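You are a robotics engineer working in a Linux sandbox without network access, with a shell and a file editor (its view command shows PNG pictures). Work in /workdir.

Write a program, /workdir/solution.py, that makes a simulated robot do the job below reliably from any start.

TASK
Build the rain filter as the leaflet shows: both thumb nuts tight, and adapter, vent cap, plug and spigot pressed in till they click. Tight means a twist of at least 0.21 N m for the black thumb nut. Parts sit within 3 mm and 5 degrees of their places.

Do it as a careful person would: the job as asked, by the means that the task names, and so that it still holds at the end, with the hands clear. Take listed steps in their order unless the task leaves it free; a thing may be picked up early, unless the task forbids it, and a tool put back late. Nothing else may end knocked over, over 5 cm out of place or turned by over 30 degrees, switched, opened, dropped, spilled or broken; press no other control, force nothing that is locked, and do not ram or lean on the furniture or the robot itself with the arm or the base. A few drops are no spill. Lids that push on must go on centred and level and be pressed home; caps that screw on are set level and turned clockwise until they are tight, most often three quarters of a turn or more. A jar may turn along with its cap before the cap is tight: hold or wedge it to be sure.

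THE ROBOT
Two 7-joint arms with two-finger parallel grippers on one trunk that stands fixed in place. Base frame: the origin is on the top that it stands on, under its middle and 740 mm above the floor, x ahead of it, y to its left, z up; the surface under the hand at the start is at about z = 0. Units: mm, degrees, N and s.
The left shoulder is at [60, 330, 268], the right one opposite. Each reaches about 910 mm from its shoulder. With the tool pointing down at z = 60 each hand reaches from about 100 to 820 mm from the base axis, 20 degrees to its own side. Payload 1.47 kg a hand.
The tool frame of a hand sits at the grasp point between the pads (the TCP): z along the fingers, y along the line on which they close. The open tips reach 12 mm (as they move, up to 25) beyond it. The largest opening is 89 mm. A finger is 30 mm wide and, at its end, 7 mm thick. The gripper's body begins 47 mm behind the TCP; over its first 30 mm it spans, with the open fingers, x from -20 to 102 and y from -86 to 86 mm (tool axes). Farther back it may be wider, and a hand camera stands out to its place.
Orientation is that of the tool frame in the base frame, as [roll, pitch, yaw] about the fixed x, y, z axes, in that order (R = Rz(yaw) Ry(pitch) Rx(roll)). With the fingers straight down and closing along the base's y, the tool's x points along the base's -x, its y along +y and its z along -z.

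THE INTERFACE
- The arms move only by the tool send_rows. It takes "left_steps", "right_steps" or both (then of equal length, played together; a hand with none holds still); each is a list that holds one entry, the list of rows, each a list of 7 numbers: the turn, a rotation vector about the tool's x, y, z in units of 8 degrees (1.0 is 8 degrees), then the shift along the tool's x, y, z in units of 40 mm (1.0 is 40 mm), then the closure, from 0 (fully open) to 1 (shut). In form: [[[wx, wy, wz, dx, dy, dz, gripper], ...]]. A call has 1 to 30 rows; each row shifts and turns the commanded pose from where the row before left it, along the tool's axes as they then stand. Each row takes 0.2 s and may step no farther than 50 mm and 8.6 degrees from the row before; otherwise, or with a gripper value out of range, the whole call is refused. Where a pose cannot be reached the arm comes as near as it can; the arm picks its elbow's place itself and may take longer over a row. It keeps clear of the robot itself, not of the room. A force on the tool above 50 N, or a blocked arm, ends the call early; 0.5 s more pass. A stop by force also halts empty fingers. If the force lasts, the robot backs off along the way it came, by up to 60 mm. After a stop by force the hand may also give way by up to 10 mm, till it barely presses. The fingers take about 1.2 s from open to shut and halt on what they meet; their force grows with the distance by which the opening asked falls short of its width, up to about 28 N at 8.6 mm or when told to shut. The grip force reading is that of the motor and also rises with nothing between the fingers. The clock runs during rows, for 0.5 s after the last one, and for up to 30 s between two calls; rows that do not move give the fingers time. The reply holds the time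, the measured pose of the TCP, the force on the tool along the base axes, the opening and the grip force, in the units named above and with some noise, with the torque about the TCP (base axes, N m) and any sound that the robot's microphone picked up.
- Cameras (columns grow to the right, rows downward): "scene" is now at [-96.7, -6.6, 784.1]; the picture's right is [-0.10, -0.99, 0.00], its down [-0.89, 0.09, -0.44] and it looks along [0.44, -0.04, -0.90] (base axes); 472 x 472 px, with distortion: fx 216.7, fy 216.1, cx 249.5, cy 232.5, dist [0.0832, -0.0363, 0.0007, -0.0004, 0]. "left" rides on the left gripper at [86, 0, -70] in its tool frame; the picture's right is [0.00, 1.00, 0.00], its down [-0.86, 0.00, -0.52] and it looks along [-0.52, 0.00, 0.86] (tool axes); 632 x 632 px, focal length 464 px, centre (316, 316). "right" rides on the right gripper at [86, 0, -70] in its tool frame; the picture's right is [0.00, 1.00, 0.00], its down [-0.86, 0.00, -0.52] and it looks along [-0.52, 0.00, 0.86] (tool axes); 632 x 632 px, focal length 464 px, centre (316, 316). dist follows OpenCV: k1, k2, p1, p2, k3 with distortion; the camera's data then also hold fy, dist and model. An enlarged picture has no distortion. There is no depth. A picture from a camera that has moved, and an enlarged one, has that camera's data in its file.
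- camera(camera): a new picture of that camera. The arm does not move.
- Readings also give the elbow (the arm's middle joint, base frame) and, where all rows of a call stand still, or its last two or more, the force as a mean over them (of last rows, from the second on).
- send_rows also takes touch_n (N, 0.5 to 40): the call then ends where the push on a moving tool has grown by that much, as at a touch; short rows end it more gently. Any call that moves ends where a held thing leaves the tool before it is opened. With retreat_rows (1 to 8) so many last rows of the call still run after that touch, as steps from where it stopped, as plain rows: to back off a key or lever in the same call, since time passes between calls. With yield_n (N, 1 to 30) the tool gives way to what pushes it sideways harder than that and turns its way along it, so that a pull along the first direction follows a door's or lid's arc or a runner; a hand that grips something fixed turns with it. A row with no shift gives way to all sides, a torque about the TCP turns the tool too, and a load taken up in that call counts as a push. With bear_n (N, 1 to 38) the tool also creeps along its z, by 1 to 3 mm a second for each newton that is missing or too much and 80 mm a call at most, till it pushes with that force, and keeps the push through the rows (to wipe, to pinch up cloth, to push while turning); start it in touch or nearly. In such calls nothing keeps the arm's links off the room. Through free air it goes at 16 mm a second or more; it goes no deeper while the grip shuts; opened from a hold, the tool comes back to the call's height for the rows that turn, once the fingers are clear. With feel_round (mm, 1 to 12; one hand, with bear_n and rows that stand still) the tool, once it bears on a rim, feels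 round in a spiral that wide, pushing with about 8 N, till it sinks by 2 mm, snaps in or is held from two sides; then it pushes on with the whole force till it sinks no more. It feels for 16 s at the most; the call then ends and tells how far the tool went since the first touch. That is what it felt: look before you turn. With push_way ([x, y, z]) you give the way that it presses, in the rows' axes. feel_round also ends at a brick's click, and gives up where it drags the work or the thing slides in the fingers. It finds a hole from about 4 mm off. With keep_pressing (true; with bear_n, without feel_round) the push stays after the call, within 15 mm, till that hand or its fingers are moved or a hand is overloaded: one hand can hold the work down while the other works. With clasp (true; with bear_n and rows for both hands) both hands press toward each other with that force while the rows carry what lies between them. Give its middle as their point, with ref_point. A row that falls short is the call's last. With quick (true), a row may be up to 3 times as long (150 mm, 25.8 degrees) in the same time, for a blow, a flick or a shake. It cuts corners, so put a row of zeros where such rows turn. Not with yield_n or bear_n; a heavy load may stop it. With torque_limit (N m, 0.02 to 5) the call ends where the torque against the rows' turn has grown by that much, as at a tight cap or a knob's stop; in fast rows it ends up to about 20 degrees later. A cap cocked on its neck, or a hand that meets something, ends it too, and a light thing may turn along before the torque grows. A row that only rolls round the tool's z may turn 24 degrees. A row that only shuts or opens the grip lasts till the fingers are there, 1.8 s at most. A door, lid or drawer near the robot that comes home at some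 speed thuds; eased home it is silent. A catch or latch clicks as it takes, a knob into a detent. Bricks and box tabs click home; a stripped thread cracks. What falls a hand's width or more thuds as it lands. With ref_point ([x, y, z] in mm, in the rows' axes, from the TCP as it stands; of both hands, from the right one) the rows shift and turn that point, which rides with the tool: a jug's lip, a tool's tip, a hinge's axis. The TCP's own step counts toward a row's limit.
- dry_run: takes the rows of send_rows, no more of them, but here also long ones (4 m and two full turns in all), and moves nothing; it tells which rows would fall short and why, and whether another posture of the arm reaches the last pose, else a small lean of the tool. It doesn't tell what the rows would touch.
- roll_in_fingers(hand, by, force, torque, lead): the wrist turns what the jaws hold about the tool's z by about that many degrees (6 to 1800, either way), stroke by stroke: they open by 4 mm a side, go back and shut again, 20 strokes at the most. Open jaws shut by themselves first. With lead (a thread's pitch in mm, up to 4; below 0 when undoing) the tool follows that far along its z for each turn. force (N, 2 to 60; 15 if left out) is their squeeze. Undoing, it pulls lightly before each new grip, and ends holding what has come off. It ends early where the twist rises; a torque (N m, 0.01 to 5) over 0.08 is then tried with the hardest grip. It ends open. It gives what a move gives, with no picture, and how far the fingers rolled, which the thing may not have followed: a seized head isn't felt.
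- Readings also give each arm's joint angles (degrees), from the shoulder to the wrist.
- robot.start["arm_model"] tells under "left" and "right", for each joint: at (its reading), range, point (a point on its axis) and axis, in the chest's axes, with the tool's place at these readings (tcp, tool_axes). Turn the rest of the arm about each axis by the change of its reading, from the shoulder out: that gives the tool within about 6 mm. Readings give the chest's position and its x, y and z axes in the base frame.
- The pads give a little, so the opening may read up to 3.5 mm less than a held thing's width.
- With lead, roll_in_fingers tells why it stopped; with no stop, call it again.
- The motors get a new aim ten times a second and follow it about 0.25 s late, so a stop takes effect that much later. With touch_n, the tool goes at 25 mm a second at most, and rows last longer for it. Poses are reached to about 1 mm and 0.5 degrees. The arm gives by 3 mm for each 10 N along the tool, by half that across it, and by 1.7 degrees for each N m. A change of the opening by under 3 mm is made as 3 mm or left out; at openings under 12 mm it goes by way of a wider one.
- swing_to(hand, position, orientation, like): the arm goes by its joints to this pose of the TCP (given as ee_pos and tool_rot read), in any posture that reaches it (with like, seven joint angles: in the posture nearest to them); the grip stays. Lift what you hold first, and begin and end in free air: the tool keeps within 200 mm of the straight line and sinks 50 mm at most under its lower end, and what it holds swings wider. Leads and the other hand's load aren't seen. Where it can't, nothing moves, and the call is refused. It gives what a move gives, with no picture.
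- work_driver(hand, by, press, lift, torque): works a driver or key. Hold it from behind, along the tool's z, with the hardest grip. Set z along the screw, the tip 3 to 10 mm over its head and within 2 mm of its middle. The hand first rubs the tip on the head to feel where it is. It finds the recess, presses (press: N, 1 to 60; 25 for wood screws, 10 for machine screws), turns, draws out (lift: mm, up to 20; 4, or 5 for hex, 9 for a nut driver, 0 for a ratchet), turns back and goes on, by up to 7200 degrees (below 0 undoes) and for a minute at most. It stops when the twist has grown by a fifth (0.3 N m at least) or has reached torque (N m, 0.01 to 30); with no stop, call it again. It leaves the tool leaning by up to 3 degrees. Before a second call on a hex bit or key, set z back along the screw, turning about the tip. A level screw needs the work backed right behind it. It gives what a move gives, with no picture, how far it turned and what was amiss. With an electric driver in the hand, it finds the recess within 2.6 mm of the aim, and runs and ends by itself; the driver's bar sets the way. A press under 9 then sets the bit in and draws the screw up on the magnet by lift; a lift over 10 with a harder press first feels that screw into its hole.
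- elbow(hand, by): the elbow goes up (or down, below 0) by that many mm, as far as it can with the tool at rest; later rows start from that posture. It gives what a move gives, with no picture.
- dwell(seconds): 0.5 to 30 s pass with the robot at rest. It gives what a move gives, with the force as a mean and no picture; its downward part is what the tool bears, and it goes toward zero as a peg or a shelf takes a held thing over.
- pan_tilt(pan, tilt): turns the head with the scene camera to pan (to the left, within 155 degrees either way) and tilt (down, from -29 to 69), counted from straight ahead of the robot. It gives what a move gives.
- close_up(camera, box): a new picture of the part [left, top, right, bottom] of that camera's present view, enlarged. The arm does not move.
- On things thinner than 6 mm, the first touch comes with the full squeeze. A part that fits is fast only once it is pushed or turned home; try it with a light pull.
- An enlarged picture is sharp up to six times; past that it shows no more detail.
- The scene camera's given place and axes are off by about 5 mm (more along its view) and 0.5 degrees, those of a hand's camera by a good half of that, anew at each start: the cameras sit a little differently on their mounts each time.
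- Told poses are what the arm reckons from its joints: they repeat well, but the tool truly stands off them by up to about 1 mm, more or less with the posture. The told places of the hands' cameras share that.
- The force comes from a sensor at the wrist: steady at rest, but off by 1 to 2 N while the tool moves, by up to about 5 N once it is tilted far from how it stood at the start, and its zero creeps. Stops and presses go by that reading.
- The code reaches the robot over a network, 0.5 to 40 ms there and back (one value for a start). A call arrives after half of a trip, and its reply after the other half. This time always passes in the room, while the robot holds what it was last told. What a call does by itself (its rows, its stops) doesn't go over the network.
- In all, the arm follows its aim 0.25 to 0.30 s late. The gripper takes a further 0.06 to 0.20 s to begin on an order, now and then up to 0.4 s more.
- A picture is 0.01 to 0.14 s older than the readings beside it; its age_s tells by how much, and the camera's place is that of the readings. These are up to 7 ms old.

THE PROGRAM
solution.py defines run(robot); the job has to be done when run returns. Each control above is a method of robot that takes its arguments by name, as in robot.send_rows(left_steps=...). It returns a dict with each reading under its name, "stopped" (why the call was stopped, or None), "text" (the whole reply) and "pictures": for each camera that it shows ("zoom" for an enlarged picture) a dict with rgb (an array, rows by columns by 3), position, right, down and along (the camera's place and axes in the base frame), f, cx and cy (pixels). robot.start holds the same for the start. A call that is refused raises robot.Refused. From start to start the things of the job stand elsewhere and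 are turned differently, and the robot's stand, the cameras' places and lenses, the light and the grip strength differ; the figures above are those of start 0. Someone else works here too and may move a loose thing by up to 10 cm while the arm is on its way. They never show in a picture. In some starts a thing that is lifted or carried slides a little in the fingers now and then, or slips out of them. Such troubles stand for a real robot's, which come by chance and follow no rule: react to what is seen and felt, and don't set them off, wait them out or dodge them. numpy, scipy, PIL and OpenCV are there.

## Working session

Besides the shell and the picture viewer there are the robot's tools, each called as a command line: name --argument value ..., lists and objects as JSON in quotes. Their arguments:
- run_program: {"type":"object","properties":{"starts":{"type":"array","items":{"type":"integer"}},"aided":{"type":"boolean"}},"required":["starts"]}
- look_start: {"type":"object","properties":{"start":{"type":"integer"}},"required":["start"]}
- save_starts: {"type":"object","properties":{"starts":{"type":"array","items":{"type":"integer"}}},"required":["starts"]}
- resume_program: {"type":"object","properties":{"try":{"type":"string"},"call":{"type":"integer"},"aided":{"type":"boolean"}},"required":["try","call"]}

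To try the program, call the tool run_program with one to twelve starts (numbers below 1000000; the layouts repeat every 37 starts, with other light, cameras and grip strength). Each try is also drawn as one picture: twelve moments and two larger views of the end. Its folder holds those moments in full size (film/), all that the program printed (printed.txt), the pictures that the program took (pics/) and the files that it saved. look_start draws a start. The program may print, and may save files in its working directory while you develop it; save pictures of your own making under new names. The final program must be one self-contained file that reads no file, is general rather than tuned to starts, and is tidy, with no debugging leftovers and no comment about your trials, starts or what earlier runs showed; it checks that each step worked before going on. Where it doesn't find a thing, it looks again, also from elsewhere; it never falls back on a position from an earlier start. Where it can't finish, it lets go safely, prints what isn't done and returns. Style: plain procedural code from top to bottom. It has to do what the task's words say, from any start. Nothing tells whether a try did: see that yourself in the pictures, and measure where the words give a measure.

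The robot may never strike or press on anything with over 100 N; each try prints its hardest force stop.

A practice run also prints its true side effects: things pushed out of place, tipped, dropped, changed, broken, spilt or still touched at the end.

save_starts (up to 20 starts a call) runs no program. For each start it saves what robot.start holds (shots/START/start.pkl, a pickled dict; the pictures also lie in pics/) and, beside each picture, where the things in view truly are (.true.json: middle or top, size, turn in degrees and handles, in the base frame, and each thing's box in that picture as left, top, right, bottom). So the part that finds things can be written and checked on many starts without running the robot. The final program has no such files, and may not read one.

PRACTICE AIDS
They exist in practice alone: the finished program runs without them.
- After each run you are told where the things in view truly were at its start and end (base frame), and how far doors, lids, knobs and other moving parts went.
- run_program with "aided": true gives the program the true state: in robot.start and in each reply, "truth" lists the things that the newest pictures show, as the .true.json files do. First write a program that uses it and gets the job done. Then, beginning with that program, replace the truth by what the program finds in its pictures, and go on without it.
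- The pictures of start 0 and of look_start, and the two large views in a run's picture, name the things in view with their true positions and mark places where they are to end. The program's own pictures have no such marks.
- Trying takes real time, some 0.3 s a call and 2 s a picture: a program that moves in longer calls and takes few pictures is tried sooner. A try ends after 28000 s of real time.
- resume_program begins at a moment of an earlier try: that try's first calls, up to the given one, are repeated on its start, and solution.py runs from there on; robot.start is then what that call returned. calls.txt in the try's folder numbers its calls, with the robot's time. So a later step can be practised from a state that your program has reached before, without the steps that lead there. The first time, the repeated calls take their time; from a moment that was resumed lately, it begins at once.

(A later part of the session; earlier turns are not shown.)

```bash
cd /workdir && cat src/e_grips.py src/f_fitting.py
```

```text
# ---------------------------------------------------------------- choosing a grip

def spins(count):
    return np.array([turn(z=360 * k / count) for k in range(count)])


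def both_ways(*leans):
    return sorted({side * lean for lean in leans for side in (-1, 1)})


def grips_at(height, span, leans, depths, sides=(0,), across=turn(), cost=0.0, upright=0.0):
    """Grips on a point of a part's axis. The tool leans about the closing line; the point lies a depth
    behind the finger tips and a little to one side of their middle."""
    return [SimpleNamespace(span=span, lean=lean, cost=cost + abs(abs(lean) - upright) / 12 + rank * 0.8 + abs(side) / 3,
                            pose=shift(z=height) @ across @ turn(x=180) @ turn(y=lean) @ shift(side, 0, depth - tip_reach(span)))
            for lean in leans for rank, depth in enumerate(depths) for side in sides]


def end_grips(low, high):
    """Grips on the two ends of a part that lies on its side."""
    return grips_at((low + high) / 2, high - low, (0,), (6, 3), SIDES, turn(x=90), cost=8)


LEANS, SIDES = both_ways(0, 12, 25, 38, 50, 65, 80, 90, 102, 115, 135, 160), both_ways(0, 7)
STOPPER_GRIPS = grips_at(20, 26, both_ways(45, 60, 70, 80, 90, 100, 115, 135), (8, 5, 2), upright=80)
# On the barb, with the fingers' edges just behind the spigot's shoulder, so that they can push it.
BARB = 14.0
BARB_GRIPS = [grip for lean, depths in ((90, (8, 5)), (80, (3,)), (70, (1,)), (60, (-3,))) for side in (-1, 1)
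              for grip in grips_at(23.5, BARB, (side * lean,), depths, (side * 15.3,), cost=-5, upright=90)]
GRIPS = {
    "basket": grips_at(64, 56, LEANS, (9, 4)),
    "ball": grips_at(0, 36, (0,), (4,), SIDES),
    **{name: grips_at(62, 6, both_ways(0, 12, 25, 38), (8,)) for name in SLOTS},
    "lid": [grip for way in (-90, 90) for grip in grips_at(16, 12, both_ways(0, 12, 25), (9, 4), across=turn(z=way))],
    **{name: grips_at(10, 29.4, LEANS, (6, 3, 0), SIDES) + end_grips(0, 16) for name in NUTS},
    "adapter": grips_at(33, 57.8, LEANS, (11, 5)) + grips_at(33, 80.6, LEANS, (11,), across=turn(z=90), cost=3),
    "vent cap": grips_at(9, 24, LEANS, (5, 2, -1), SIDES) + end_grips(0, 19),
    "plug": STOPPER_GRIPS + end_grips(-13, 22), "spigot": BARB_GRIPS + STOPPER_GRIPS + end_grips(-13, 41),
}
SYMMETRY = {name: spins(2) if name in SLOTS or name == "adapter" else spins(24) for name in GRIPS}
SYMMETRY["lid"] = spins(1)
SYMMETRY["ball"] = np.array([spin @ turn(x=x, y=y) for spin in spins(24)
                             for x, y in [(0, y) for y in both_ways(0, 8, 16, 30)] + [(x, 0) for x in both_ways(10)]])
HOVER, LIFT = 60.0, 70.0


def hand_options(job, name, pose, grip, obstacles, slacks, way_out):
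    """The tool poses at which this grip fits on a part at a pose, the widest safe opening for each, and their costs."""
    poses = pose @ SYMMETRY[name] @ grip.pose
    poses = poses[poses[:, 2, 2] < -0.12]
    if not len(poses):
        return poses, np.zeros(0), np.zeros(0)
    margin, opening = np.full(len(poses), -np.inf), np.zeros(len(poses))
    floor, others = obstacles[:1], obstacles[1:]
    shut = carry_each(poses, hand_points(grip.span, 4))
    fits = np.flatnonzero((clearance(floor, shut, enough=8) > 2) & (clearance(others, shut, enough=8) > 1))
    for slack in slacks if len(fits) else []:
        wide = min(grip.span + slack, OPEN)
        points = hand_points(wide, 4)
        free = clearance(others, carry_each(poses[fits], np.vstack([points, points[::3] - (0, 0, 20), points[::3] - (0, 0, 45)])), enough=8)
        free = np.minimum(free, clearance(others, shut[fits, ::2] + way_out, enough=8))
        free = np.minimum(free, (wide - grip.span) / 2 + 1 if slack else 8)
        better = free > margin[fits] + 0.3
        margin[fits[better]], opening[fits[better]] = free[better], wide
    poses, opening, margin = (each[margin > 0.7] for each in (poses, opening, margin))
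    tilt = np.degrees(np.arccos(np.clip(-poses[:, 2, 2], -1, 1)))
    lines = carry_each(poses, np.linspace((0, 0, 15), (86, 0, -100), 30))
    lines = np.hstack([lines, carry_each(poses, np.linspace((0, 0, 15), (86, 0, -70), 30)) + 2 * way_out])
    blind = clearance(others, lines, enough=8) < 2 if len(poses) else 0
    failed = sum(np.abs((poses - failure)[:, :3] * (15, 15, 15, 0.2)).max((1, 2)) < 2 for failure in job.failures)
    return poses, opening, 8 / (margin + 0.5) + (tilt / 35) ** 2 + 5 * blind + 4 * failed


def best_option(job, hand, options, obstacles, way_out):
    """The cheapest of these options that the arm can reach and leave again, both backward and by the motions in
    way_out; or None."""
    poses, openings, costs = options
    obstacles, body = obstacles + arm_shape(job, other(hand), PARKED), skin(hand_shape(OPEN)[8:], 14)
    for first in range(0, len(poses), 48):
        order = np.argsort(costs)[first:first + 48]
        angles, arm_costs = reach(job, hand, poses[order], obstacles)
        totals = costs[order] + arm_costs + np.abs(angles[:, 6]) / 200
        found = []
        for k in np.argsort(totals)[:min(6, np.isfinite(totals).sum())]:
            if found and min(option.cost for option in found) < totals[k] + 0.5:
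                break
            pose = poses[order[k]]
            backed = follow(job, hand, angles[k], [pose @ shift(z=-back) for back in (HOVER / 2, HOVER)])
            lifted = follow(job, hand, angles[k], [motion @ pose for motion in way_out])
            if backed is None or lifted is None:
                continue
            free = link_room(job.arms[hand], np.vstack([angles[k], backed, lifted]), obstacles).min()
            passed = np.array([pose, pose @ shift(z=-HOVER), way_out[-1] @ pose, shift(z=50) @ way_out[-1] @ pose])
            if free > least_room(job) and clearance(obstacles, carry_each(passed, body), enough=5).min() > 3:
                found.append(SimpleNamespace(hand=hand, pose=pose, opening=openings[order[k]], backed=backed[-1],
                                             angles=angles[k], lifted=lifted[-1],
                                             cost=totals[k] + max(10 - free, 0) + (hand != job.working) * 0.4))
        if found:
            return min(found, key=lambda option: option.cost)
    return None


def takes_of(job, name, pose):
    """Each grip that takes a part from a pose, the plainest first, with the best option of each hand."""
    obstacles, known = room(job, without=[name]), room(job, without=[name, "verge"])
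    for grip in sorted(GRIPS[name], key=lambda grip: grip.cost):
        options = hand_options(job, name, pose, grip, known, (22.0, 13.0, 7.0), 40 * UP)
        for hand in HANDS:
            if take := best_option(job, hand, options, obstacles, [shift(z=LIFT / 2), shift(z=LIFT)]):
                yield grip, take


def backing(place, way, back, slant):
    """The motion that draws a part back from its place against the way in. With a slant, it swings aside as it
    comes out, and the hand rolls up a little."""
    pivot, swung = frame(place[:3, 3] + 4 * way), slant * np.sqrt(back / 17)
    return pivot @ turn(z=swung) @ turn(*-0.3 * swung * way) @ inverse(pivot) @ frame(-way * back)


def plan_put(job, hand, name, grip, goal):
    """The best option for bringing a part in this grip to a goal; or None. The spigot can be pushed home by its
    barb only; where that leaves the hand no room before the port, it goes in on a slant."""
    pushed_in = name == "spigot" and goal.seat
    if pushed_in and grip.span != BARB:
        return None
    obstacles = room(job, without=[name])
    options = hand_options(job, name, goal.pose, grip, obstacles, (12.0, 6.0), -goal.way * goal.lead / 2)
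    for slant in (0, -33, 33) if pushed_in else (0,):
        way_out = [backing(goal.pose, goal.way, goal.lead * part, slant) for part in (0.3, 0.6, 1)]
        if option := best_option(job, hand, options, obstacles, way_out):
            option.slant = slant
            return option


def plan_move(job, name, takes, goal):
    """The best of these ways to take a part that also brings it to a goal; or None."""
    best = None
    for grip, take in takes:
        if best and best.cost < grip.cost + 3.5:
            break
        put = plan_put(job, take.hand, name, grip, goal)
        if put and (not best or grip.cost + take.cost + put.cost < best.cost):
            best = SimpleNamespace(grip=grip, take=take, cost=grip.cost + take.cost + put.cost)
    return best


def plan_reach(job, name, pose, grips, slacks, way_out):
    """The best hand and grip for working on a part that stays where it is."""
    obstacles, found = room(job, without=[name]), []
    for grip in grips:
        options = hand_options(job, name, pose, grip, obstacles, slacks, way_out)
        found += [(option.cost + grip.cost, option, grip) for hand in HANDS
                  if (option := best_option(job, hand, options, obstacles, [frame(way_out)]))]
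    if not found:
        raise Trouble("no hand reaches it")
    return min(found, key=lambda each: each[0])[1:]


# ---------------------------------------------------------------- fitting shapes to pictures

def picture_from(shot, eye, robot):
    """A picture with its brightness evened out, the camera's pose and the shape of the robot's parts that may be in it."""
    rgb = cv2.GaussianBlur(shot["rgb"].astype(np.float32), (0, 0), 0.7)
    return SimpleNamespace(rgb=rgb / max(np.median(rgb[::4, ::4]), 40), eye=eye, robot=robot, f=shot["f"],
                           middle=np.array([shot["cx"], shot["cy"]]) - 0.5, size=np.array(rgb.shape[1::-1]))


def project(picture, points):
    local = (points - picture.eye[:3, 3]) @ picture.eye[:3, :3]
    return local[..., :2] / np.maximum(local[..., 2:], 1e-3) * picture.f + picture.middle


def in_picture(picture, pixels):
    return ((pixels > 3) & (pixels < picture.size - 4)).all(-1)


def sample(image, pixels):
    return cv2.remap(image, pixels.astype(np.float32), None, cv2.INTER_LINEAR, borderMode=cv2.BORDER_REPLICATE)


def visible_outline(picture, shape, hiders, step=None):
    eye = picture.eye[:3, 3]
    points, tangents = outline(shape, eye, step or max(np.linalg.norm(shape[0]["at"][:3, 3] - eye) * 5 / picture.f, 1.2))
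    keep = in_picture(picture, project(picture, points))
    keep[keep] = in_sight(points[keep], eye, shape + hiders)
    return points[keep], tangents[keep]


def edge_profiles(picture, points, tangents, pose, reach):
    """How strong an edge lies at each half pixel across the outline, how the outline moves with the pose, and how
    much each point counts: more where few others run its way."""
    pixels = project(picture, points)
    along = unit(project(picture, points + 0.1 * tangents) - pixels)
    across = along[:, ::-1] * (-1, 1)
    line = pixels[:, None] + across[:, None] * np.arange(-reach - 0.5, reach + 0.6, 0.5)[:, None]
    values = sum(sample(picture.rgb, line + k * along[:, None]) for k in (-2, 0, 2)) / 3
    strength = np.linalg.norm(values[:, 2:] - values[:, :-2], axis=2)
    ways = [np.tile(axis, (len(points), 1)) for axis in pose[:3, :3].T]
    ways += [np.cross(np.radians(axis), points - pose[:3, 3]) for axis in pose[:3, :3].T]
    slopes = np.transpose([((project(picture, points + 0.01 * way) - pixels) * across).sum(1) / 0.01 for way in ways])
    rarity = (across @ np.linalg.inv(across.T @ across + 3 * np.eye(2)) * across).sum(1)
    return strength, slopes, 0.3 + 0.7 * rarity / max(rarity.mean(), 1e-9)


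def belief(strength):
    """From 0 to 1, how surely this is an edge."""
    return strength ** 2 / (strength ** 2 + 0.06 ** 2)


def rough_step(strength, slopes, counts, gone, spread):
    """By narrowing random tries, the step of the pose that puts most of the outline on edges."""
    rng, rows, reach = np.random.default_rng(0), np.arange(len(slopes)), strength.shape[1] // 2
    mean, scatter = np.zeros(6), np.diag(spread ** 2)
    ridges = belief(strength) * (strength >= ndimage.maximum_filter1d(strength, 3))
    for blur in (5, 3.5, 2.5, 2):
        near = ndimage.gaussian_filter1d(ndimage.maximum_filter1d(ridges, int(blur) * 2 - 1), blur / 2)
        near[:, [0, -1]] = near.mean()
        tries = np.vstack([mean, rng.multivariate_normal(mean, scatter, 900)])
        hits = near[rows, np.clip(np.rint(2 * tries @ slopes.T).astype(int) + reach, 0, 2 * reach)]
        best = tries[np.argsort(0.012 * (((gone + tries) / spread) ** 2).sum(1) - hits @ counts / len(counts))[:40]]
        mean, scatter = best[0], np.cov(best.T)
    return mean


def nearest_edges(strength):
    """For each profile, the offset of the edge that counts and the belief in it."""
    reach, rows = strength.shape[1] // 2, np.arange(len(strength))
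    offsets = np.arange(1 - reach, reach) / 2
    before, here, after = strength[:, :-2], strength[:, 1:-1], strength[:, 2:]
    ridges = here * (here >= before) * (here > after)
    best = (ridges * np.exp(-(offsets / reach * 3) ** 2)).argmax(1)
    a, b, c = before[rows, best], here[rows, best], after[rows, best]
    return offsets[best] + np.clip(0.25 * (a - c) / np.minimum(a - 2 * b + c, -1e-9), -0.3, 0.3), belief(ridges[rows, best])


def fit(sights, pose, spread, search=12):
    """The pose, within about spread of this one, at which a shape's outline lies on the edges in pictures, and the
    share of the outline that does. Each sight is a picture, the shape and what else may hide it."""
    spread, gone, share = np.array(spread, float), np.zeros(6), 0.0
    for reach in ([search] if search else []) + [3, 2, 2]:
        if reach > 2:
            traced, outlines = pose, [(picture, *visible_outline(picture, placed(shape, pose), hiders)) for picture, shape, hiders in sights]
        since = pose @ inverse(traced)
        profiles = [edge_profiles(picture, carry(since, points), tangents @ since[:3, :3].T, pose, reach)
                    for picture, points, tangents in outlines if len(points)]
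        if sum(len(profile[0]) for profile in profiles) < 10:
            return pose, 0.0
        strength, slopes, counts = (np.concatenate(part) for part in zip(*profiles))
        if reach > 3:
            step = rough_step(strength, slopes, counts, gone, spread)
        else:
            (offsets, sure), step = nearest_edges(strength), np.zeros(6)
            for k in range(8):
                weight = counts * sure / (1 + ((offsets - slopes @ step) / (reach * 0.3)) ** 2) * min(0.5, 60 / len(sure))
                step = np.linalg.solve((slopes.T * weight) @ slopes + np.diag(spread ** -2.0), (slopes.T * weight) @ offsets - gone / spread ** 2)
            share = np.mean(counts * sure * np.exp(-((offsets - slopes @ step) / 1.2) ** 2))
        pose, gone = nudged(pose, step), gone + step
    return pose, share


def edge_images(picture):
    """For eight directions, how much more each place has an edge that runs that way than any other; at half size."""
    small = cv2.resize(picture.rgb, None, fx=0.5, fy=0.5, interpolation=cv2.INTER_AREA)
    across, down = np.gradient(small, axis=(1, 0))
    ways = np.array([belief(np.linalg.norm(down * float(np.cos(a)) - across * float(np.sin(a)), axis=2) / 2)
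                     for a in np.arange(8) * np.pi / 8])
    blur = max(1.3, 1.2 * picture.f / picture.eye[2, 3])
    return [cv2.GaussianBlur(way, (0, 0), blur) * blur for way in ways - ways.mean(0)]


def sweep(pictures, shape, poses, xs, ys, step, from_above=False):
    """Each pose shifted over the bench to where most of the shape's outline lies on edges, with a score for it."""
    offsets = np.stack(np.meshgrid(xs, ys, [0]), -1).reshape(-1, 1, 3)
    scores = np.zeros((len(poses), len(offsets)))
    for picture in pictures:
        edges = np.array(edge_images(picture))
        for row, pose in zip(scores, poses):
            solids, eye = placed(shape, pose), pose[:3, 3] + 900 * UP if from_above else picture.eye[:3, 3]
            points, tangents = outline(solids, eye, step)
            seen = in_sight(points, eye, solids)
            along = (project(picture, points + tangents) - project(picture, points))[seen]
            way = np.rint(np.arctan2(along[:, 1], along[:, 0]) / np.pi * 8).astype(int) % 8
            pixels = project(picture, offsets + points[seen])
            cells = np.clip(pixels / 2, 0, picture.size // 2 - 1).astype(int)
            row += (edges[way, cells[..., 1], cells[..., 0]] * in_picture(picture, pixels)).mean(1)
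    return [(frame(offsets[row.argmax(), 0]) @ pose, row.max()) for row, pose in zip(scores, poses)]
```

```bash
cd /workdir && cat src/g_finding.py src/h_looking.py
```

```text
# ---------------------------------------------------------------- finding things in pictures

# Round which place, seen from the housing, and how far along x and y each big thing is looked for.
SURROUNDINGS = {"lid": (shift(150, 0, STAND_TOP), (60, 100)), "rack": (shift(90, 270), (100, 80)),
                "board": (shift(60, -280), (100, 80)), "leaflet": (shift(260), (100, 200))}
FLOORS = np.array([0.0, 8.0, FLOOR, STAND_TOP, RIM + 5])
# Red over green and green over blue as logarithms; then how much it counts to be brighter than the bench.
GREEN, BLACK, WHITE = (-0.5, 0.45, 0), (0, -0.03, -1), (0.02, 0, 1)
COLOURS = {"ball": (0.71, 0.78, 0), "basket": GREEN, "lid": (-0.04, -0.06, 0),
           "coarse screen": (0.25, 0.95, 0), "fine screen": (-0.35, -0.45, 0), "weir plate": (0.03, 0, -0.5),
           "plug": (0.96, 0.08, 0), "spigot": GREEN, "first nut": BLACK, "second nut": BLACK,
           "adapter": WHITE, "vent cap": WHITE}
SKINS = {name: skin(SHAPES[name], 8 if name == "lid" else 4) for name in COLOURS}
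MIDDLES = {name: (points.min(0) + points.max(0)) / 2 for name, points in SKINS.items()}
SQUAT = (*NUTS, "vent cap")  # these look much the same however they lie
SURE, LIKELY = 0.45, 0.27
GRID = 44


def resting(name, tipped, count, span=360):
    """A part on the bench at the origin, tipped in one way and turned in several."""
    points = carry(tipped, SKINS[name])
    low, high = points.min(0), points.max(0)
    return [turn(z=span * k / count) @ shift(*-(low + high)[:2] / 2, -low[2]) @ tipped for k in range(count)]


UPRIGHT, UPSIDE_DOWN, LYING = turn(), turn(x=180), turn(y=90)
REST_WAYS = {"basket": [(UPRIGHT, 1), (turn(y=87), 24), (UPSIDE_DOWN, 1)], "ball": [(UPRIGHT, 1)], "lid": [(UPRIGHT, 60)],
             "adapter": [(UPRIGHT, 15, 180), (UPSIDE_DOWN, 15, 180), (turn(x=78), 24), (turn(y=52), 24)],
             "vent cap": [(UPRIGHT, 1), (turn(y=30), 8), (LYING, 24), (UPSIDE_DOWN, 1)],
             "plug": [(LYING, 18), (UPSIDE_DOWN, 1)], "spigot": [(LYING, 24), (UPRIGHT, 1)],
             **{name: [(UPRIGHT, 1), (UPSIDE_DOWN, 1), (LYING, 18)] for name in NUTS},
             **{name: [(turn(x=90), 30)] for name in SLOTS}}
RESTS = {name: [resting(name, *way) for way in ways] for name, ways in REST_WAYS.items()}


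def likeness(rgb, name):
    """From 0 to 1, how well these colours suit a part."""
    red, blue, bright = COLOURS[name]
    logs = np.log(rgb + 0.08)
    off = np.hypot(logs[..., 0] - logs[..., 1] - red, logs[..., 1] - logs[..., 2] - blue) / (0.16 + 0.27 * np.hypot(red, blue))
    tone = bright * (logs.mean(-1) + 0.2)
    return np.exp(-off ** 2 / 2 - off ** 4 / 6) * (1 / (1 + np.exp(-4 * tone)) if bright else 1)


def whiteness(rgb):
    return np.log(rgb.min(-1) + 0.08)


def place_of(job, name):
    """Where a part belongs."""
    return job.places[SEATS[name][0]] @ SEATS[name][1]


def hiders(job, picture, *names):
    """The shape of all else that may hide these things in a picture."""
    held = placed(SHAPES[job.held.name], tool(job, job.working) @ job.held.pose) if job.held and job.held.name not in names else []
    return picture.robot + held + room(job, without=[*names, *ZONES])[len(BENCH):]


def shown(job, picture, name, points):
    """Which of these points near a thing the picture shows."""
    return in_picture(picture, project(picture, points)) & in_sight(points, picture.eye[:3, 3], hiders(job, picture, name))


def match(job, name, pictures, pose, spread, axes=None):
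    """Fit a part near a pose, with the spread along the base's or the given axes; give the pose and, from 0 to 1,
    how well its edges and colour agree with the pictures."""
    middle = frame(carry(pose, MIDDLES[name]), axes)
    own = inverse(middle) @ pose
    sights = [(picture, placed(SHAPES[name], own), hiders(job, picture, name)) for picture in pictures]
    scale = max(picture.f / np.linalg.norm(picture.eye[:3, 3] - middle[:3, 3]) for picture in pictures)
    middle, share = fit(sights, middle, spread, int(np.clip(2.5 * max(spread[:3]) * scale, 6, 40)))
    if len(sights) > 1:
        share = np.mean([fit([sight], middle, (0.6, 0.6, 0.6, 0.01, 0.01, 0.01), 0)[1] for sight in sights])
    pose, colours = middle @ own, []
    for picture, shape, others in sights:
        points = carry(pose, SKINS[name])
        points = points[in_picture(picture, project(picture, points))]
        points = points[in_sight(points, picture.eye[:3, 3], placed(shape, middle) + others)]
        colours += list(likeness(sample(picture.rgb, project(picture, points)[None])[0], name)) if len(points) else []
    return pose, share * np.sqrt(np.mean(sorted(colours)[len(colours) // 3:])) if len(colours) > 10 else 0.0


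def stands_out(pictures, place):
    """From 0 to 1, how much whiter than its surroundings a small thing at this place is."""
    ring = loop(1, 1, 1, 0.4)[0] @ np.eye(2, 3)
    inner, outer = (np.mean([np.median(whiteness(sample(picture.rgb, project(picture, place + radius * ring)[None])))
                             for picture in pictures]) for radius in (5, 21))
    return np.clip((inner - outer) / 0.3, 0, 1)


def match_resting(job, name, pictures, pose):
    """Fit a part as it rests there, or tilted or raised if that agrees clearly better. To float or to sink costs."""
    level = match(job, name, pictures, pose, (3, 3, 0.2, 0.3, 0.3, 6))
    if level[1] < 0.1:
        return level[0], 0.0
    loose = match(job, name, pictures, pose, (3, 3, 3, 8, 8, 8))
    loose = match(job, name, pictures, loose[0], (1.5, 1.5, 1.5, 8, 8, 8))
    about, found = room(job, without=[name, "verge"]), []
    for (pose, score), loss in ((level, 0.0), (loose, 0.12 if name in SLOTS else 0.05)):
        middle = carry(pose, MIDDLES[name])
        score *= stands_out(pictures, middle + 7 * UP) if name == "vent cap" else 1
        gap = clearance(about, carry(pose, SKINS[name]))
        loss += max(0.04 * (gap - 2), -0.1 * (gap + 1.5), 0)
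        found.append((pose, score - loss - (distance(about, middle) < 0)))
    return max(found, key=lambda each: each[1])


def lone_patches(image, narrow, long):
    """How much each place of an image stands out against most of a ring round it."""
    inner, outer = (cv2.GaussianBlur(image, (0, 0), narrow * part) for part in (0.2, 0.08))
    ring = np.rint(loop(*[long * 0.68] * 3, long * 0.4)[0]).astype(int)
    return inner - np.sort([np.roll(outer, way, (0, 1)) for way in ring], axis=0)[-4]


def blob_image(picture, name, size):
    """How much each place, at half size, looks like a patch of the part's colour and size, or like its dark hole."""
    rgb, scale = picture.rgb[::2, ::2], picture.f / picture.eye[2, 3] / 2
    if name == "adapter":
        return lone_patches(likeness(rgb, NUTS[0]), 41 * scale, 41 * scale)
    if name == "vent cap":
        return lone_patches(ndimage.grey_opening(whiteness(rgb), int(11 * scale) + 1), 24 * scale, 24 * scale)
    blob = lone_patches(likeness(rgb, name), size[:2].min() * scale, size[:2].max() * scale)
    return blob + 2 * lone_patches(-whiteness(rgb), 9 * scale, 9 * scale) if name in NUTS else blob


def likely_spots(job, name, pictures):
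    """Places on the bench or on things where the part may rest, the likeliest first."""
    size = np.ptp(carry(RESTS[name][0][0], SKINS[name]), axis=0)
    blobs, spots, height = [blob_image(picture, name, size) for picture in pictures], [], size[2] * 0.6
    for picture, blob in zip(pictures, blobs):
        rows, columns = np.nonzero((blob == ndimage.maximum_filter(blob, 9)) & (blob > 0.02))
        best = np.argsort(-blob[rows, columns])[:40]
        rays = np.c_[(2 * np.c_[columns, rows][best] - picture.middle) / picture.f, np.ones(len(best))] @ picture.eye[:3, :3].T
        spots += [picture.eye[:3, 3] + rays * (floor + height - picture.eye[2, 3]) / rays[:, 2:] for floor in FLOORS]
    spots, about = np.vstack(spots), room(job, without=[name, "verge"])
    flat = [solid for solid in about if solid["half"][:2].min() > 20 and solid["at"][2, 2] > 0.99 and not solid["wall"]]
    spots = spots[(np.abs(spots[:, 0] - 290) < 350) & (distance(about, spots) > 3) & (distance(flat, spots - (height - 1) * UP) > 0)
                  & (distance(flat, spots - (height + 1) * UP) < 0)]
    if not len(spots):
        return []
    seen = np.array([shown(job, picture, name, spots) for picture in pictures])
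    values = np.array([sample(blob, project(picture, spots)[None] / 2)[0] for picture, blob in zip(pictures, blobs)]) * seen
    chosen = []
    for k in np.argsort(-values.sum(0) / (seen.sum(0) + 0.7)):
        if seen[:, k].any() and all(np.linalg.norm((spots[k] - spots[j]) * (1, 1, 3)) > 20 for j in chosen):
            chosen.append(k)
    return [spots[k] - height * UP for k in chosen[:6]]


def best_pictures(job, name, pictures, pose):
    """The three nearest pictures that show much of a part at this pose."""
    points = carry(pose, SKINS[name][::7])
    points = points[points[:, 2] >= np.median(points[:, 2])]
    good = [picture for picture in pictures if shown(job, picture, name, points).mean() > 0.4]
    return sorted(good, key=lambda picture: np.linalg.norm(picture.eye[:3, 3] - pose[:3, 3]))[:3]


def settled(name, pose):
    """A pose that is nearly upright or lying, and nearly on a floor, made exactly so."""
    tilt = np.degrees(np.arccos(np.clip(pose[2, 2], -1, 1)))
    off = tilt - 90 * np.rint(tilt / 90)
    middle = frame(carry(pose, MIDDLES[name]))
    level = middle @ turn(*unit(np.cross(pose[:3, 2], UP)) * off) @ inverse(middle) @ pose
    sink = min(FLOORS - carry(level, SKINS[name])[:, 2].min(), key=abs)
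    return shift(z=sink) @ level if abs(off) < 6 and abs(sink) < 3 else pose


def colour_volume(job, name, pictures, cells):
    """From 0 to 1, how well the pictures allow the part's colour at each of these points."""
    seen = np.array([shown(job, picture, name, cells) for picture in pictures])
    values = np.array([sample(likeness(picture.rgb, name), project(picture, cells).reshape(-1, GRID, 2)).ravel() for picture in pictures])
    agreed = np.exp((np.log(values + 0.05) * seen).sum(0) / np.maximum(seen.sum(0), 1))
    return np.where(seen.sum(0) > 1, agreed, np.minimum(agreed, 0.25)) * (distance(room(job, without=[name, "verge"]), cells) > -2)


def tumbled(job, name, pictures, spot):
    """By narrowing random tries, the poses near a spot, leaning in any way, in which the part fills most of its colour."""
    points = SKINS[name][job.chance.permutation(len(SKINS[name]))[:90]] - MIDDLES[name]
    step = (np.ptp(points, axis=0).max() + 90) / GRID
    corner = spot * (1, 1, 0) + max(spot[2] - 50, 0) * UP - np.array([GRID / 2, GRID / 2, 1]) * step
    volume = colour_volume(job, name, pictures, corner + step * np.indices([GRID] * 3).reshape(3, -1).T)
    cells = job.chance.choice(len(volume), 20000, p=(volume ** 3 + 1e-9) / (volume ** 3 + 1e-9).sum())
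    turns = Rotation.random(len(cells), random_state=job.chance)
    places = corner + step * np.transpose(np.unravel_index(cells, [GRID] * 3))
    places -= turns.apply(points[job.chance.integers(len(points), size=len(cells))])
    volume = np.pad(volume.reshape([GRID] * 3), 1)
    for scatter in np.geomspace(1, 0.08, 14):
        spread = (points @ turns.as_matrix().transpose(0, 2, 1) + places[:, None] - corner) / step + 1
        scores = ndimage.map_coordinates(ndimage.gaussian_filter(volume, 1.5 * scatter), spread.T, order=1, mode="nearest").mean(0)
        order, chosen = np.argsort(-scores), []
        while len(order) and len(chosen) < 6 + 60 * scatter:
            chosen.append(order[0])
            order = order[np.linalg.norm(spread[order, :6] - spread[order[0], :6], axis=2).max(1) * step > 8 + 15 * scatter]
        poses = [frame(places[k], turns[k].as_matrix()) @ frame(-MIDDLES[name]) for k in chosen]
        parents = np.resize(chosen, 5000)
        noise = job.chance.normal(0, scatter, (len(parents), 6)) * (np.arange(len(parents)) >= len(chosen))[:, None]
        places, turns = places[parents] + 7 * noise[:, :3], Rotation.from_rotvec(0.25 * noise[:, 3:]) * turns[parents]
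    return poses


def guesses(job, name, pictures, before):
    """Groups of poses that a part may have, the likeliest first; each pose with what it gains for being expected."""
    if before is not None:
        yield [(settled(name, before), 0.1)]
    if name in SLOTS:
        yield [(job.places["rack"] @ shift(0, y, 8), 0.15) for y in (-42, 0, 42)]
    if name in job.last_seen:
        yield [(place_of(job, name), 0.0)]
    spots = likely_spots(job, name, pictures)
    if before is not None:
        points = carry(before, SKINS[name])
        spots.insert(0, np.array([*points.mean(0)[:2], FLOORS[np.abs(FLOORS - points[:, 2].min()).argmin()]]))
    steps = np.linspace(-0.4, 0.4, 29) * np.ptp(SKINS[name], axis=0).max().clip(max=100)
    for spots, tries in ((spots[:1], 24), (spots[1:2], 12), (spots[2:], 4)):
        for rank, rests in enumerate(RESTS[name]):
            for spot in spots:
                showing = best_pictures(job, name, pictures, frame(spot) @ rests[0])
                swept = sweep(showing, SHAPES[name], [frame(spot) @ rest for rest in rests], steps, steps, 4)
                swept = sorted(swept, key=lambda found: -found[1])[:tries if name in SQUAT else 4]
                yield [(pose, -0.05 * bool(rank)) for pose, score in swept]


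def rate(job, name, pictures, pose, gain):
    """A part fitted near a guessed pose, with its score."""
    showing = best_pictures(job, name, pictures, pose)
    pose, score = match_resting(job, name, showing, pose) if showing else (pose, 0.0)
    score -= 0.12 * sum(np.linalg.norm(miss - pose[:3, 3]) < 12 for miss in job.misses[name])
    score -= 0.1 * (len(showing) == 1 and gain <= 0)
    return SimpleNamespace(pose=pose, gain=gain, score=score, worth=score + gain)


def find_part(job, name, pictures, least=LIKELY):
    """Note where the pictures show a part resting; tell whether they do."""
    best, plain = None, 0.15 * (name == "vent cap")  # many things resemble the plain cap
    for group in guesses(job, name, pictures, job.places.pop(name, None)):
        for found in (rate(job, name, pictures, *guess) for guess in group):
            enough = least + plain if found.gain <= 0 else least - 0.1 * (name in SLOTS)
            if found.score > enough and (not best or found.worth > best.worth):
                best = found
        if best and best.worth > SURE + plain:
            break
    if best and name in SQUAT:
        flipped = settled(name, best.pose @ shift(*2 * MIDDLES[name]) @ UPSIDE_DOWN)
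        best = max(best, rate(job, name, pictures, flipped, max(best.gain - 0.07, -0.05)), key=lambda found: found.worth)
    job.score = best.worth if best else 0
    if best:
        job.places[name] = best.pose
    return bool(best)


def find_fixture(job, name, pictures, middle, reach):
    """Note where, within reach of a place, the outline of a big thing lies on the pictures' edges; tell whether it does."""
    swept = sweep(pictures, SHAPES[name], [middle @ turn(z=angle) for angle in range(-20, 21, 4)],
                  *(np.arange(-far, far + 1, 6) for far in reach), 14, from_above=True)
    sights = [(picture, SHAPES[name], hiders(job, picture, name)) for picture in pictures]
    pose, share = fit(sights, max(swept, key=lambda found: found[1])[0], (5, 5, 0.1, 0.01, 0.01, 2))
    job.score = share
    if share > 0.3:
        job.places[name] = pose
    return share > 0.3


# ---------------------------------------------------------------- looking about

def camera_pose(shot):
    return frame(shot["position"], np.transpose([shot["right"], shot["down"], shot["along"]]))


def snap(job):
    return call(job, "camera", camera=job.working)["pictures"][job.working]


def look(job):
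    """A picture by the working hand's camera."""
    hand = job.working
    links = [ball(radius, frame(place)) for side, arm in job.arms.items()
             for link, radius, place in zip(arm["ball_link"], arm["ball_radius"], link_balls(arm, posture(job, side))[0]) if link < 4]
    return picture_from(snap(job), tool(job, hand) @ job.mounts[hand], placed(finger_shape(width(job, hand)), tool(job, hand)) + links)


def calibrate(job):
    """Correct the working camera's place on its hand by where the finger tips show at three openings."""
    hand, sights = job.working, []
    for opening in (15, 50, OPEN):
        set_grip(job, opening)
        sights.append((picture_from(snap(job), job.mounts[hand], []), pad_shape(width(job, hand)), finger_shape(width(job, hand))[1::4]))
    rough = fit(sights, frame(), (3, 3, 4, 0.3, 0.3, 0.3), 36)[0]
    pose, share = max((fit(sights, shift(*rough[:2, 3], along), (2, 2, 2, 0.3, 0.3, 0.3), 16) for along in range(-15, 16, 3)),
                      key=lambda found: found[1])
    if share > 0.42:
        job.mounts[hand] = inverse(pose) @ job.mounts[hand]
        job.calibrated.add(hand)


def view(job, target, far, hands=HANDS, tilt=0.0, bearing=0.0):
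    """Bring a camera to look at a point, from above or tilted toward a bearing if it can; give its picture in a list."""
    wanted = (turn(z=bearing) @ turn(y=tilt))[:3, 2]
    ways = [turn()] + [spin @ turn(y=lean) for lean in (15, 30, 45) for spin in spins(8)]
    aims = np.array([frame(target) @ way @ spin @ turn(x=180) @ shift(z=-far) for way in ways for spin in spins(8)])
    options = []
    for hand in hands:
        poses = aims @ inverse(job.mounts[hand] @ turn(x=10))
        obstacles = room(job) + arm_shape(job, other(hand), PARKED)
        angles, costs = reach(job, hand, poses, obstacles)
        costs += (np.degrees(np.arccos(np.clip(-aims[:, :3, 2] @ wanted, -1, 1))) / 12) ** 2 + (hand != job.working) * 2
        costs += np.abs((angles - posture(job, hand)) * JOINT_WEIGHT).max(1) / 40
        costs[clearance(obstacles, carry_each(poses, hand_points(OPEN, 10))) < 20] = np.inf
        options += [(costs[k], hand, angles[k]) for k in np.argsort(costs)[:3] if np.isfinite(costs[k])]
    for cost, hand, angles in sorted(options, key=lambda option: option[0]):
        try:
            work_with(job, hand)
            travel(job, angles)
        except Trouble as trouble:
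            print("trying another view:", trouble)
            continue
        if hand not in job.calibrated:
            calibrate(job)
        set_grip(job, OPEN)
        return [look(job)]
    return []


def view_bench(job, tilt=0.0, bearing=0.0):
    """Pictures of the bench all round the housing."""
    spots = [(x * way, y, 0) for y, way in ((210, 1), (-50, -1), (-320, 1)) for x in (195, 0, -195)]
    return [picture for spot in spots
            for picture in view(job, carry(job.places["housing"] @ shift(35), spot), 400, tilt=tilt, bearing=bearing)]


def survey(job):
    """Find the housing, what stands round it and the parts."""
    job.places["anything"], pictures = frame(), []
    for ahead in (330, 430, 230):
        for hand, side in (("right", -1), ("left", 1)):
            for y in (450, 150):
                pictures += view(job, (ahead, side * y, 0), 560, [hand])
        if "housing" in job.places or find_fixture(job, "housing", pictures, shift(290), (120, 600)):
            if all(name in job.places or find_fixture(job, name, pictures, job.places["housing"] @ middle, reach)
                   for name, (middle, reach) in SURROUNDINGS.items()):
                break
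    else:
        raise Trouble("the housing and the things round it were not found")
    del job.places["anything"]
    job.places.update(stand=shift(z=-STAND_TOP) @ job.places["lid"], neighbours=job.places["housing"], verge=job.places["housing"])
    pictures = view_bench(job)
    for name in COLOURS:
        if name != "lid":
            find_part(job, name, pictures)


def search(job, name):
    """Look for a part from all sides of where it was last, then all over the bench. At first only a good match counts."""
    near, pictures = job.last_seen.get(name), []
    for tilt, bearing in [(0, 0), (30, 180), (30, 60), (30, -60)] if near is not None else []:
        pictures += view(job, near * (1, 1, 0), 330, tilt=tilt, bearing=bearing)
        if len(pictures) > 1 and find_part(job, name, pictures, 0.4):
            return
    for tilt, bearing, least in ((0, 0, 0.35), (30, 90, LIKELY), (30, -90, LIKELY)):
        if (more := view_bench(job, tilt, bearing)) and find_part(job, name, pictures + more, least):
            return
    raise Trouble("it is nowhere to be seen")
```

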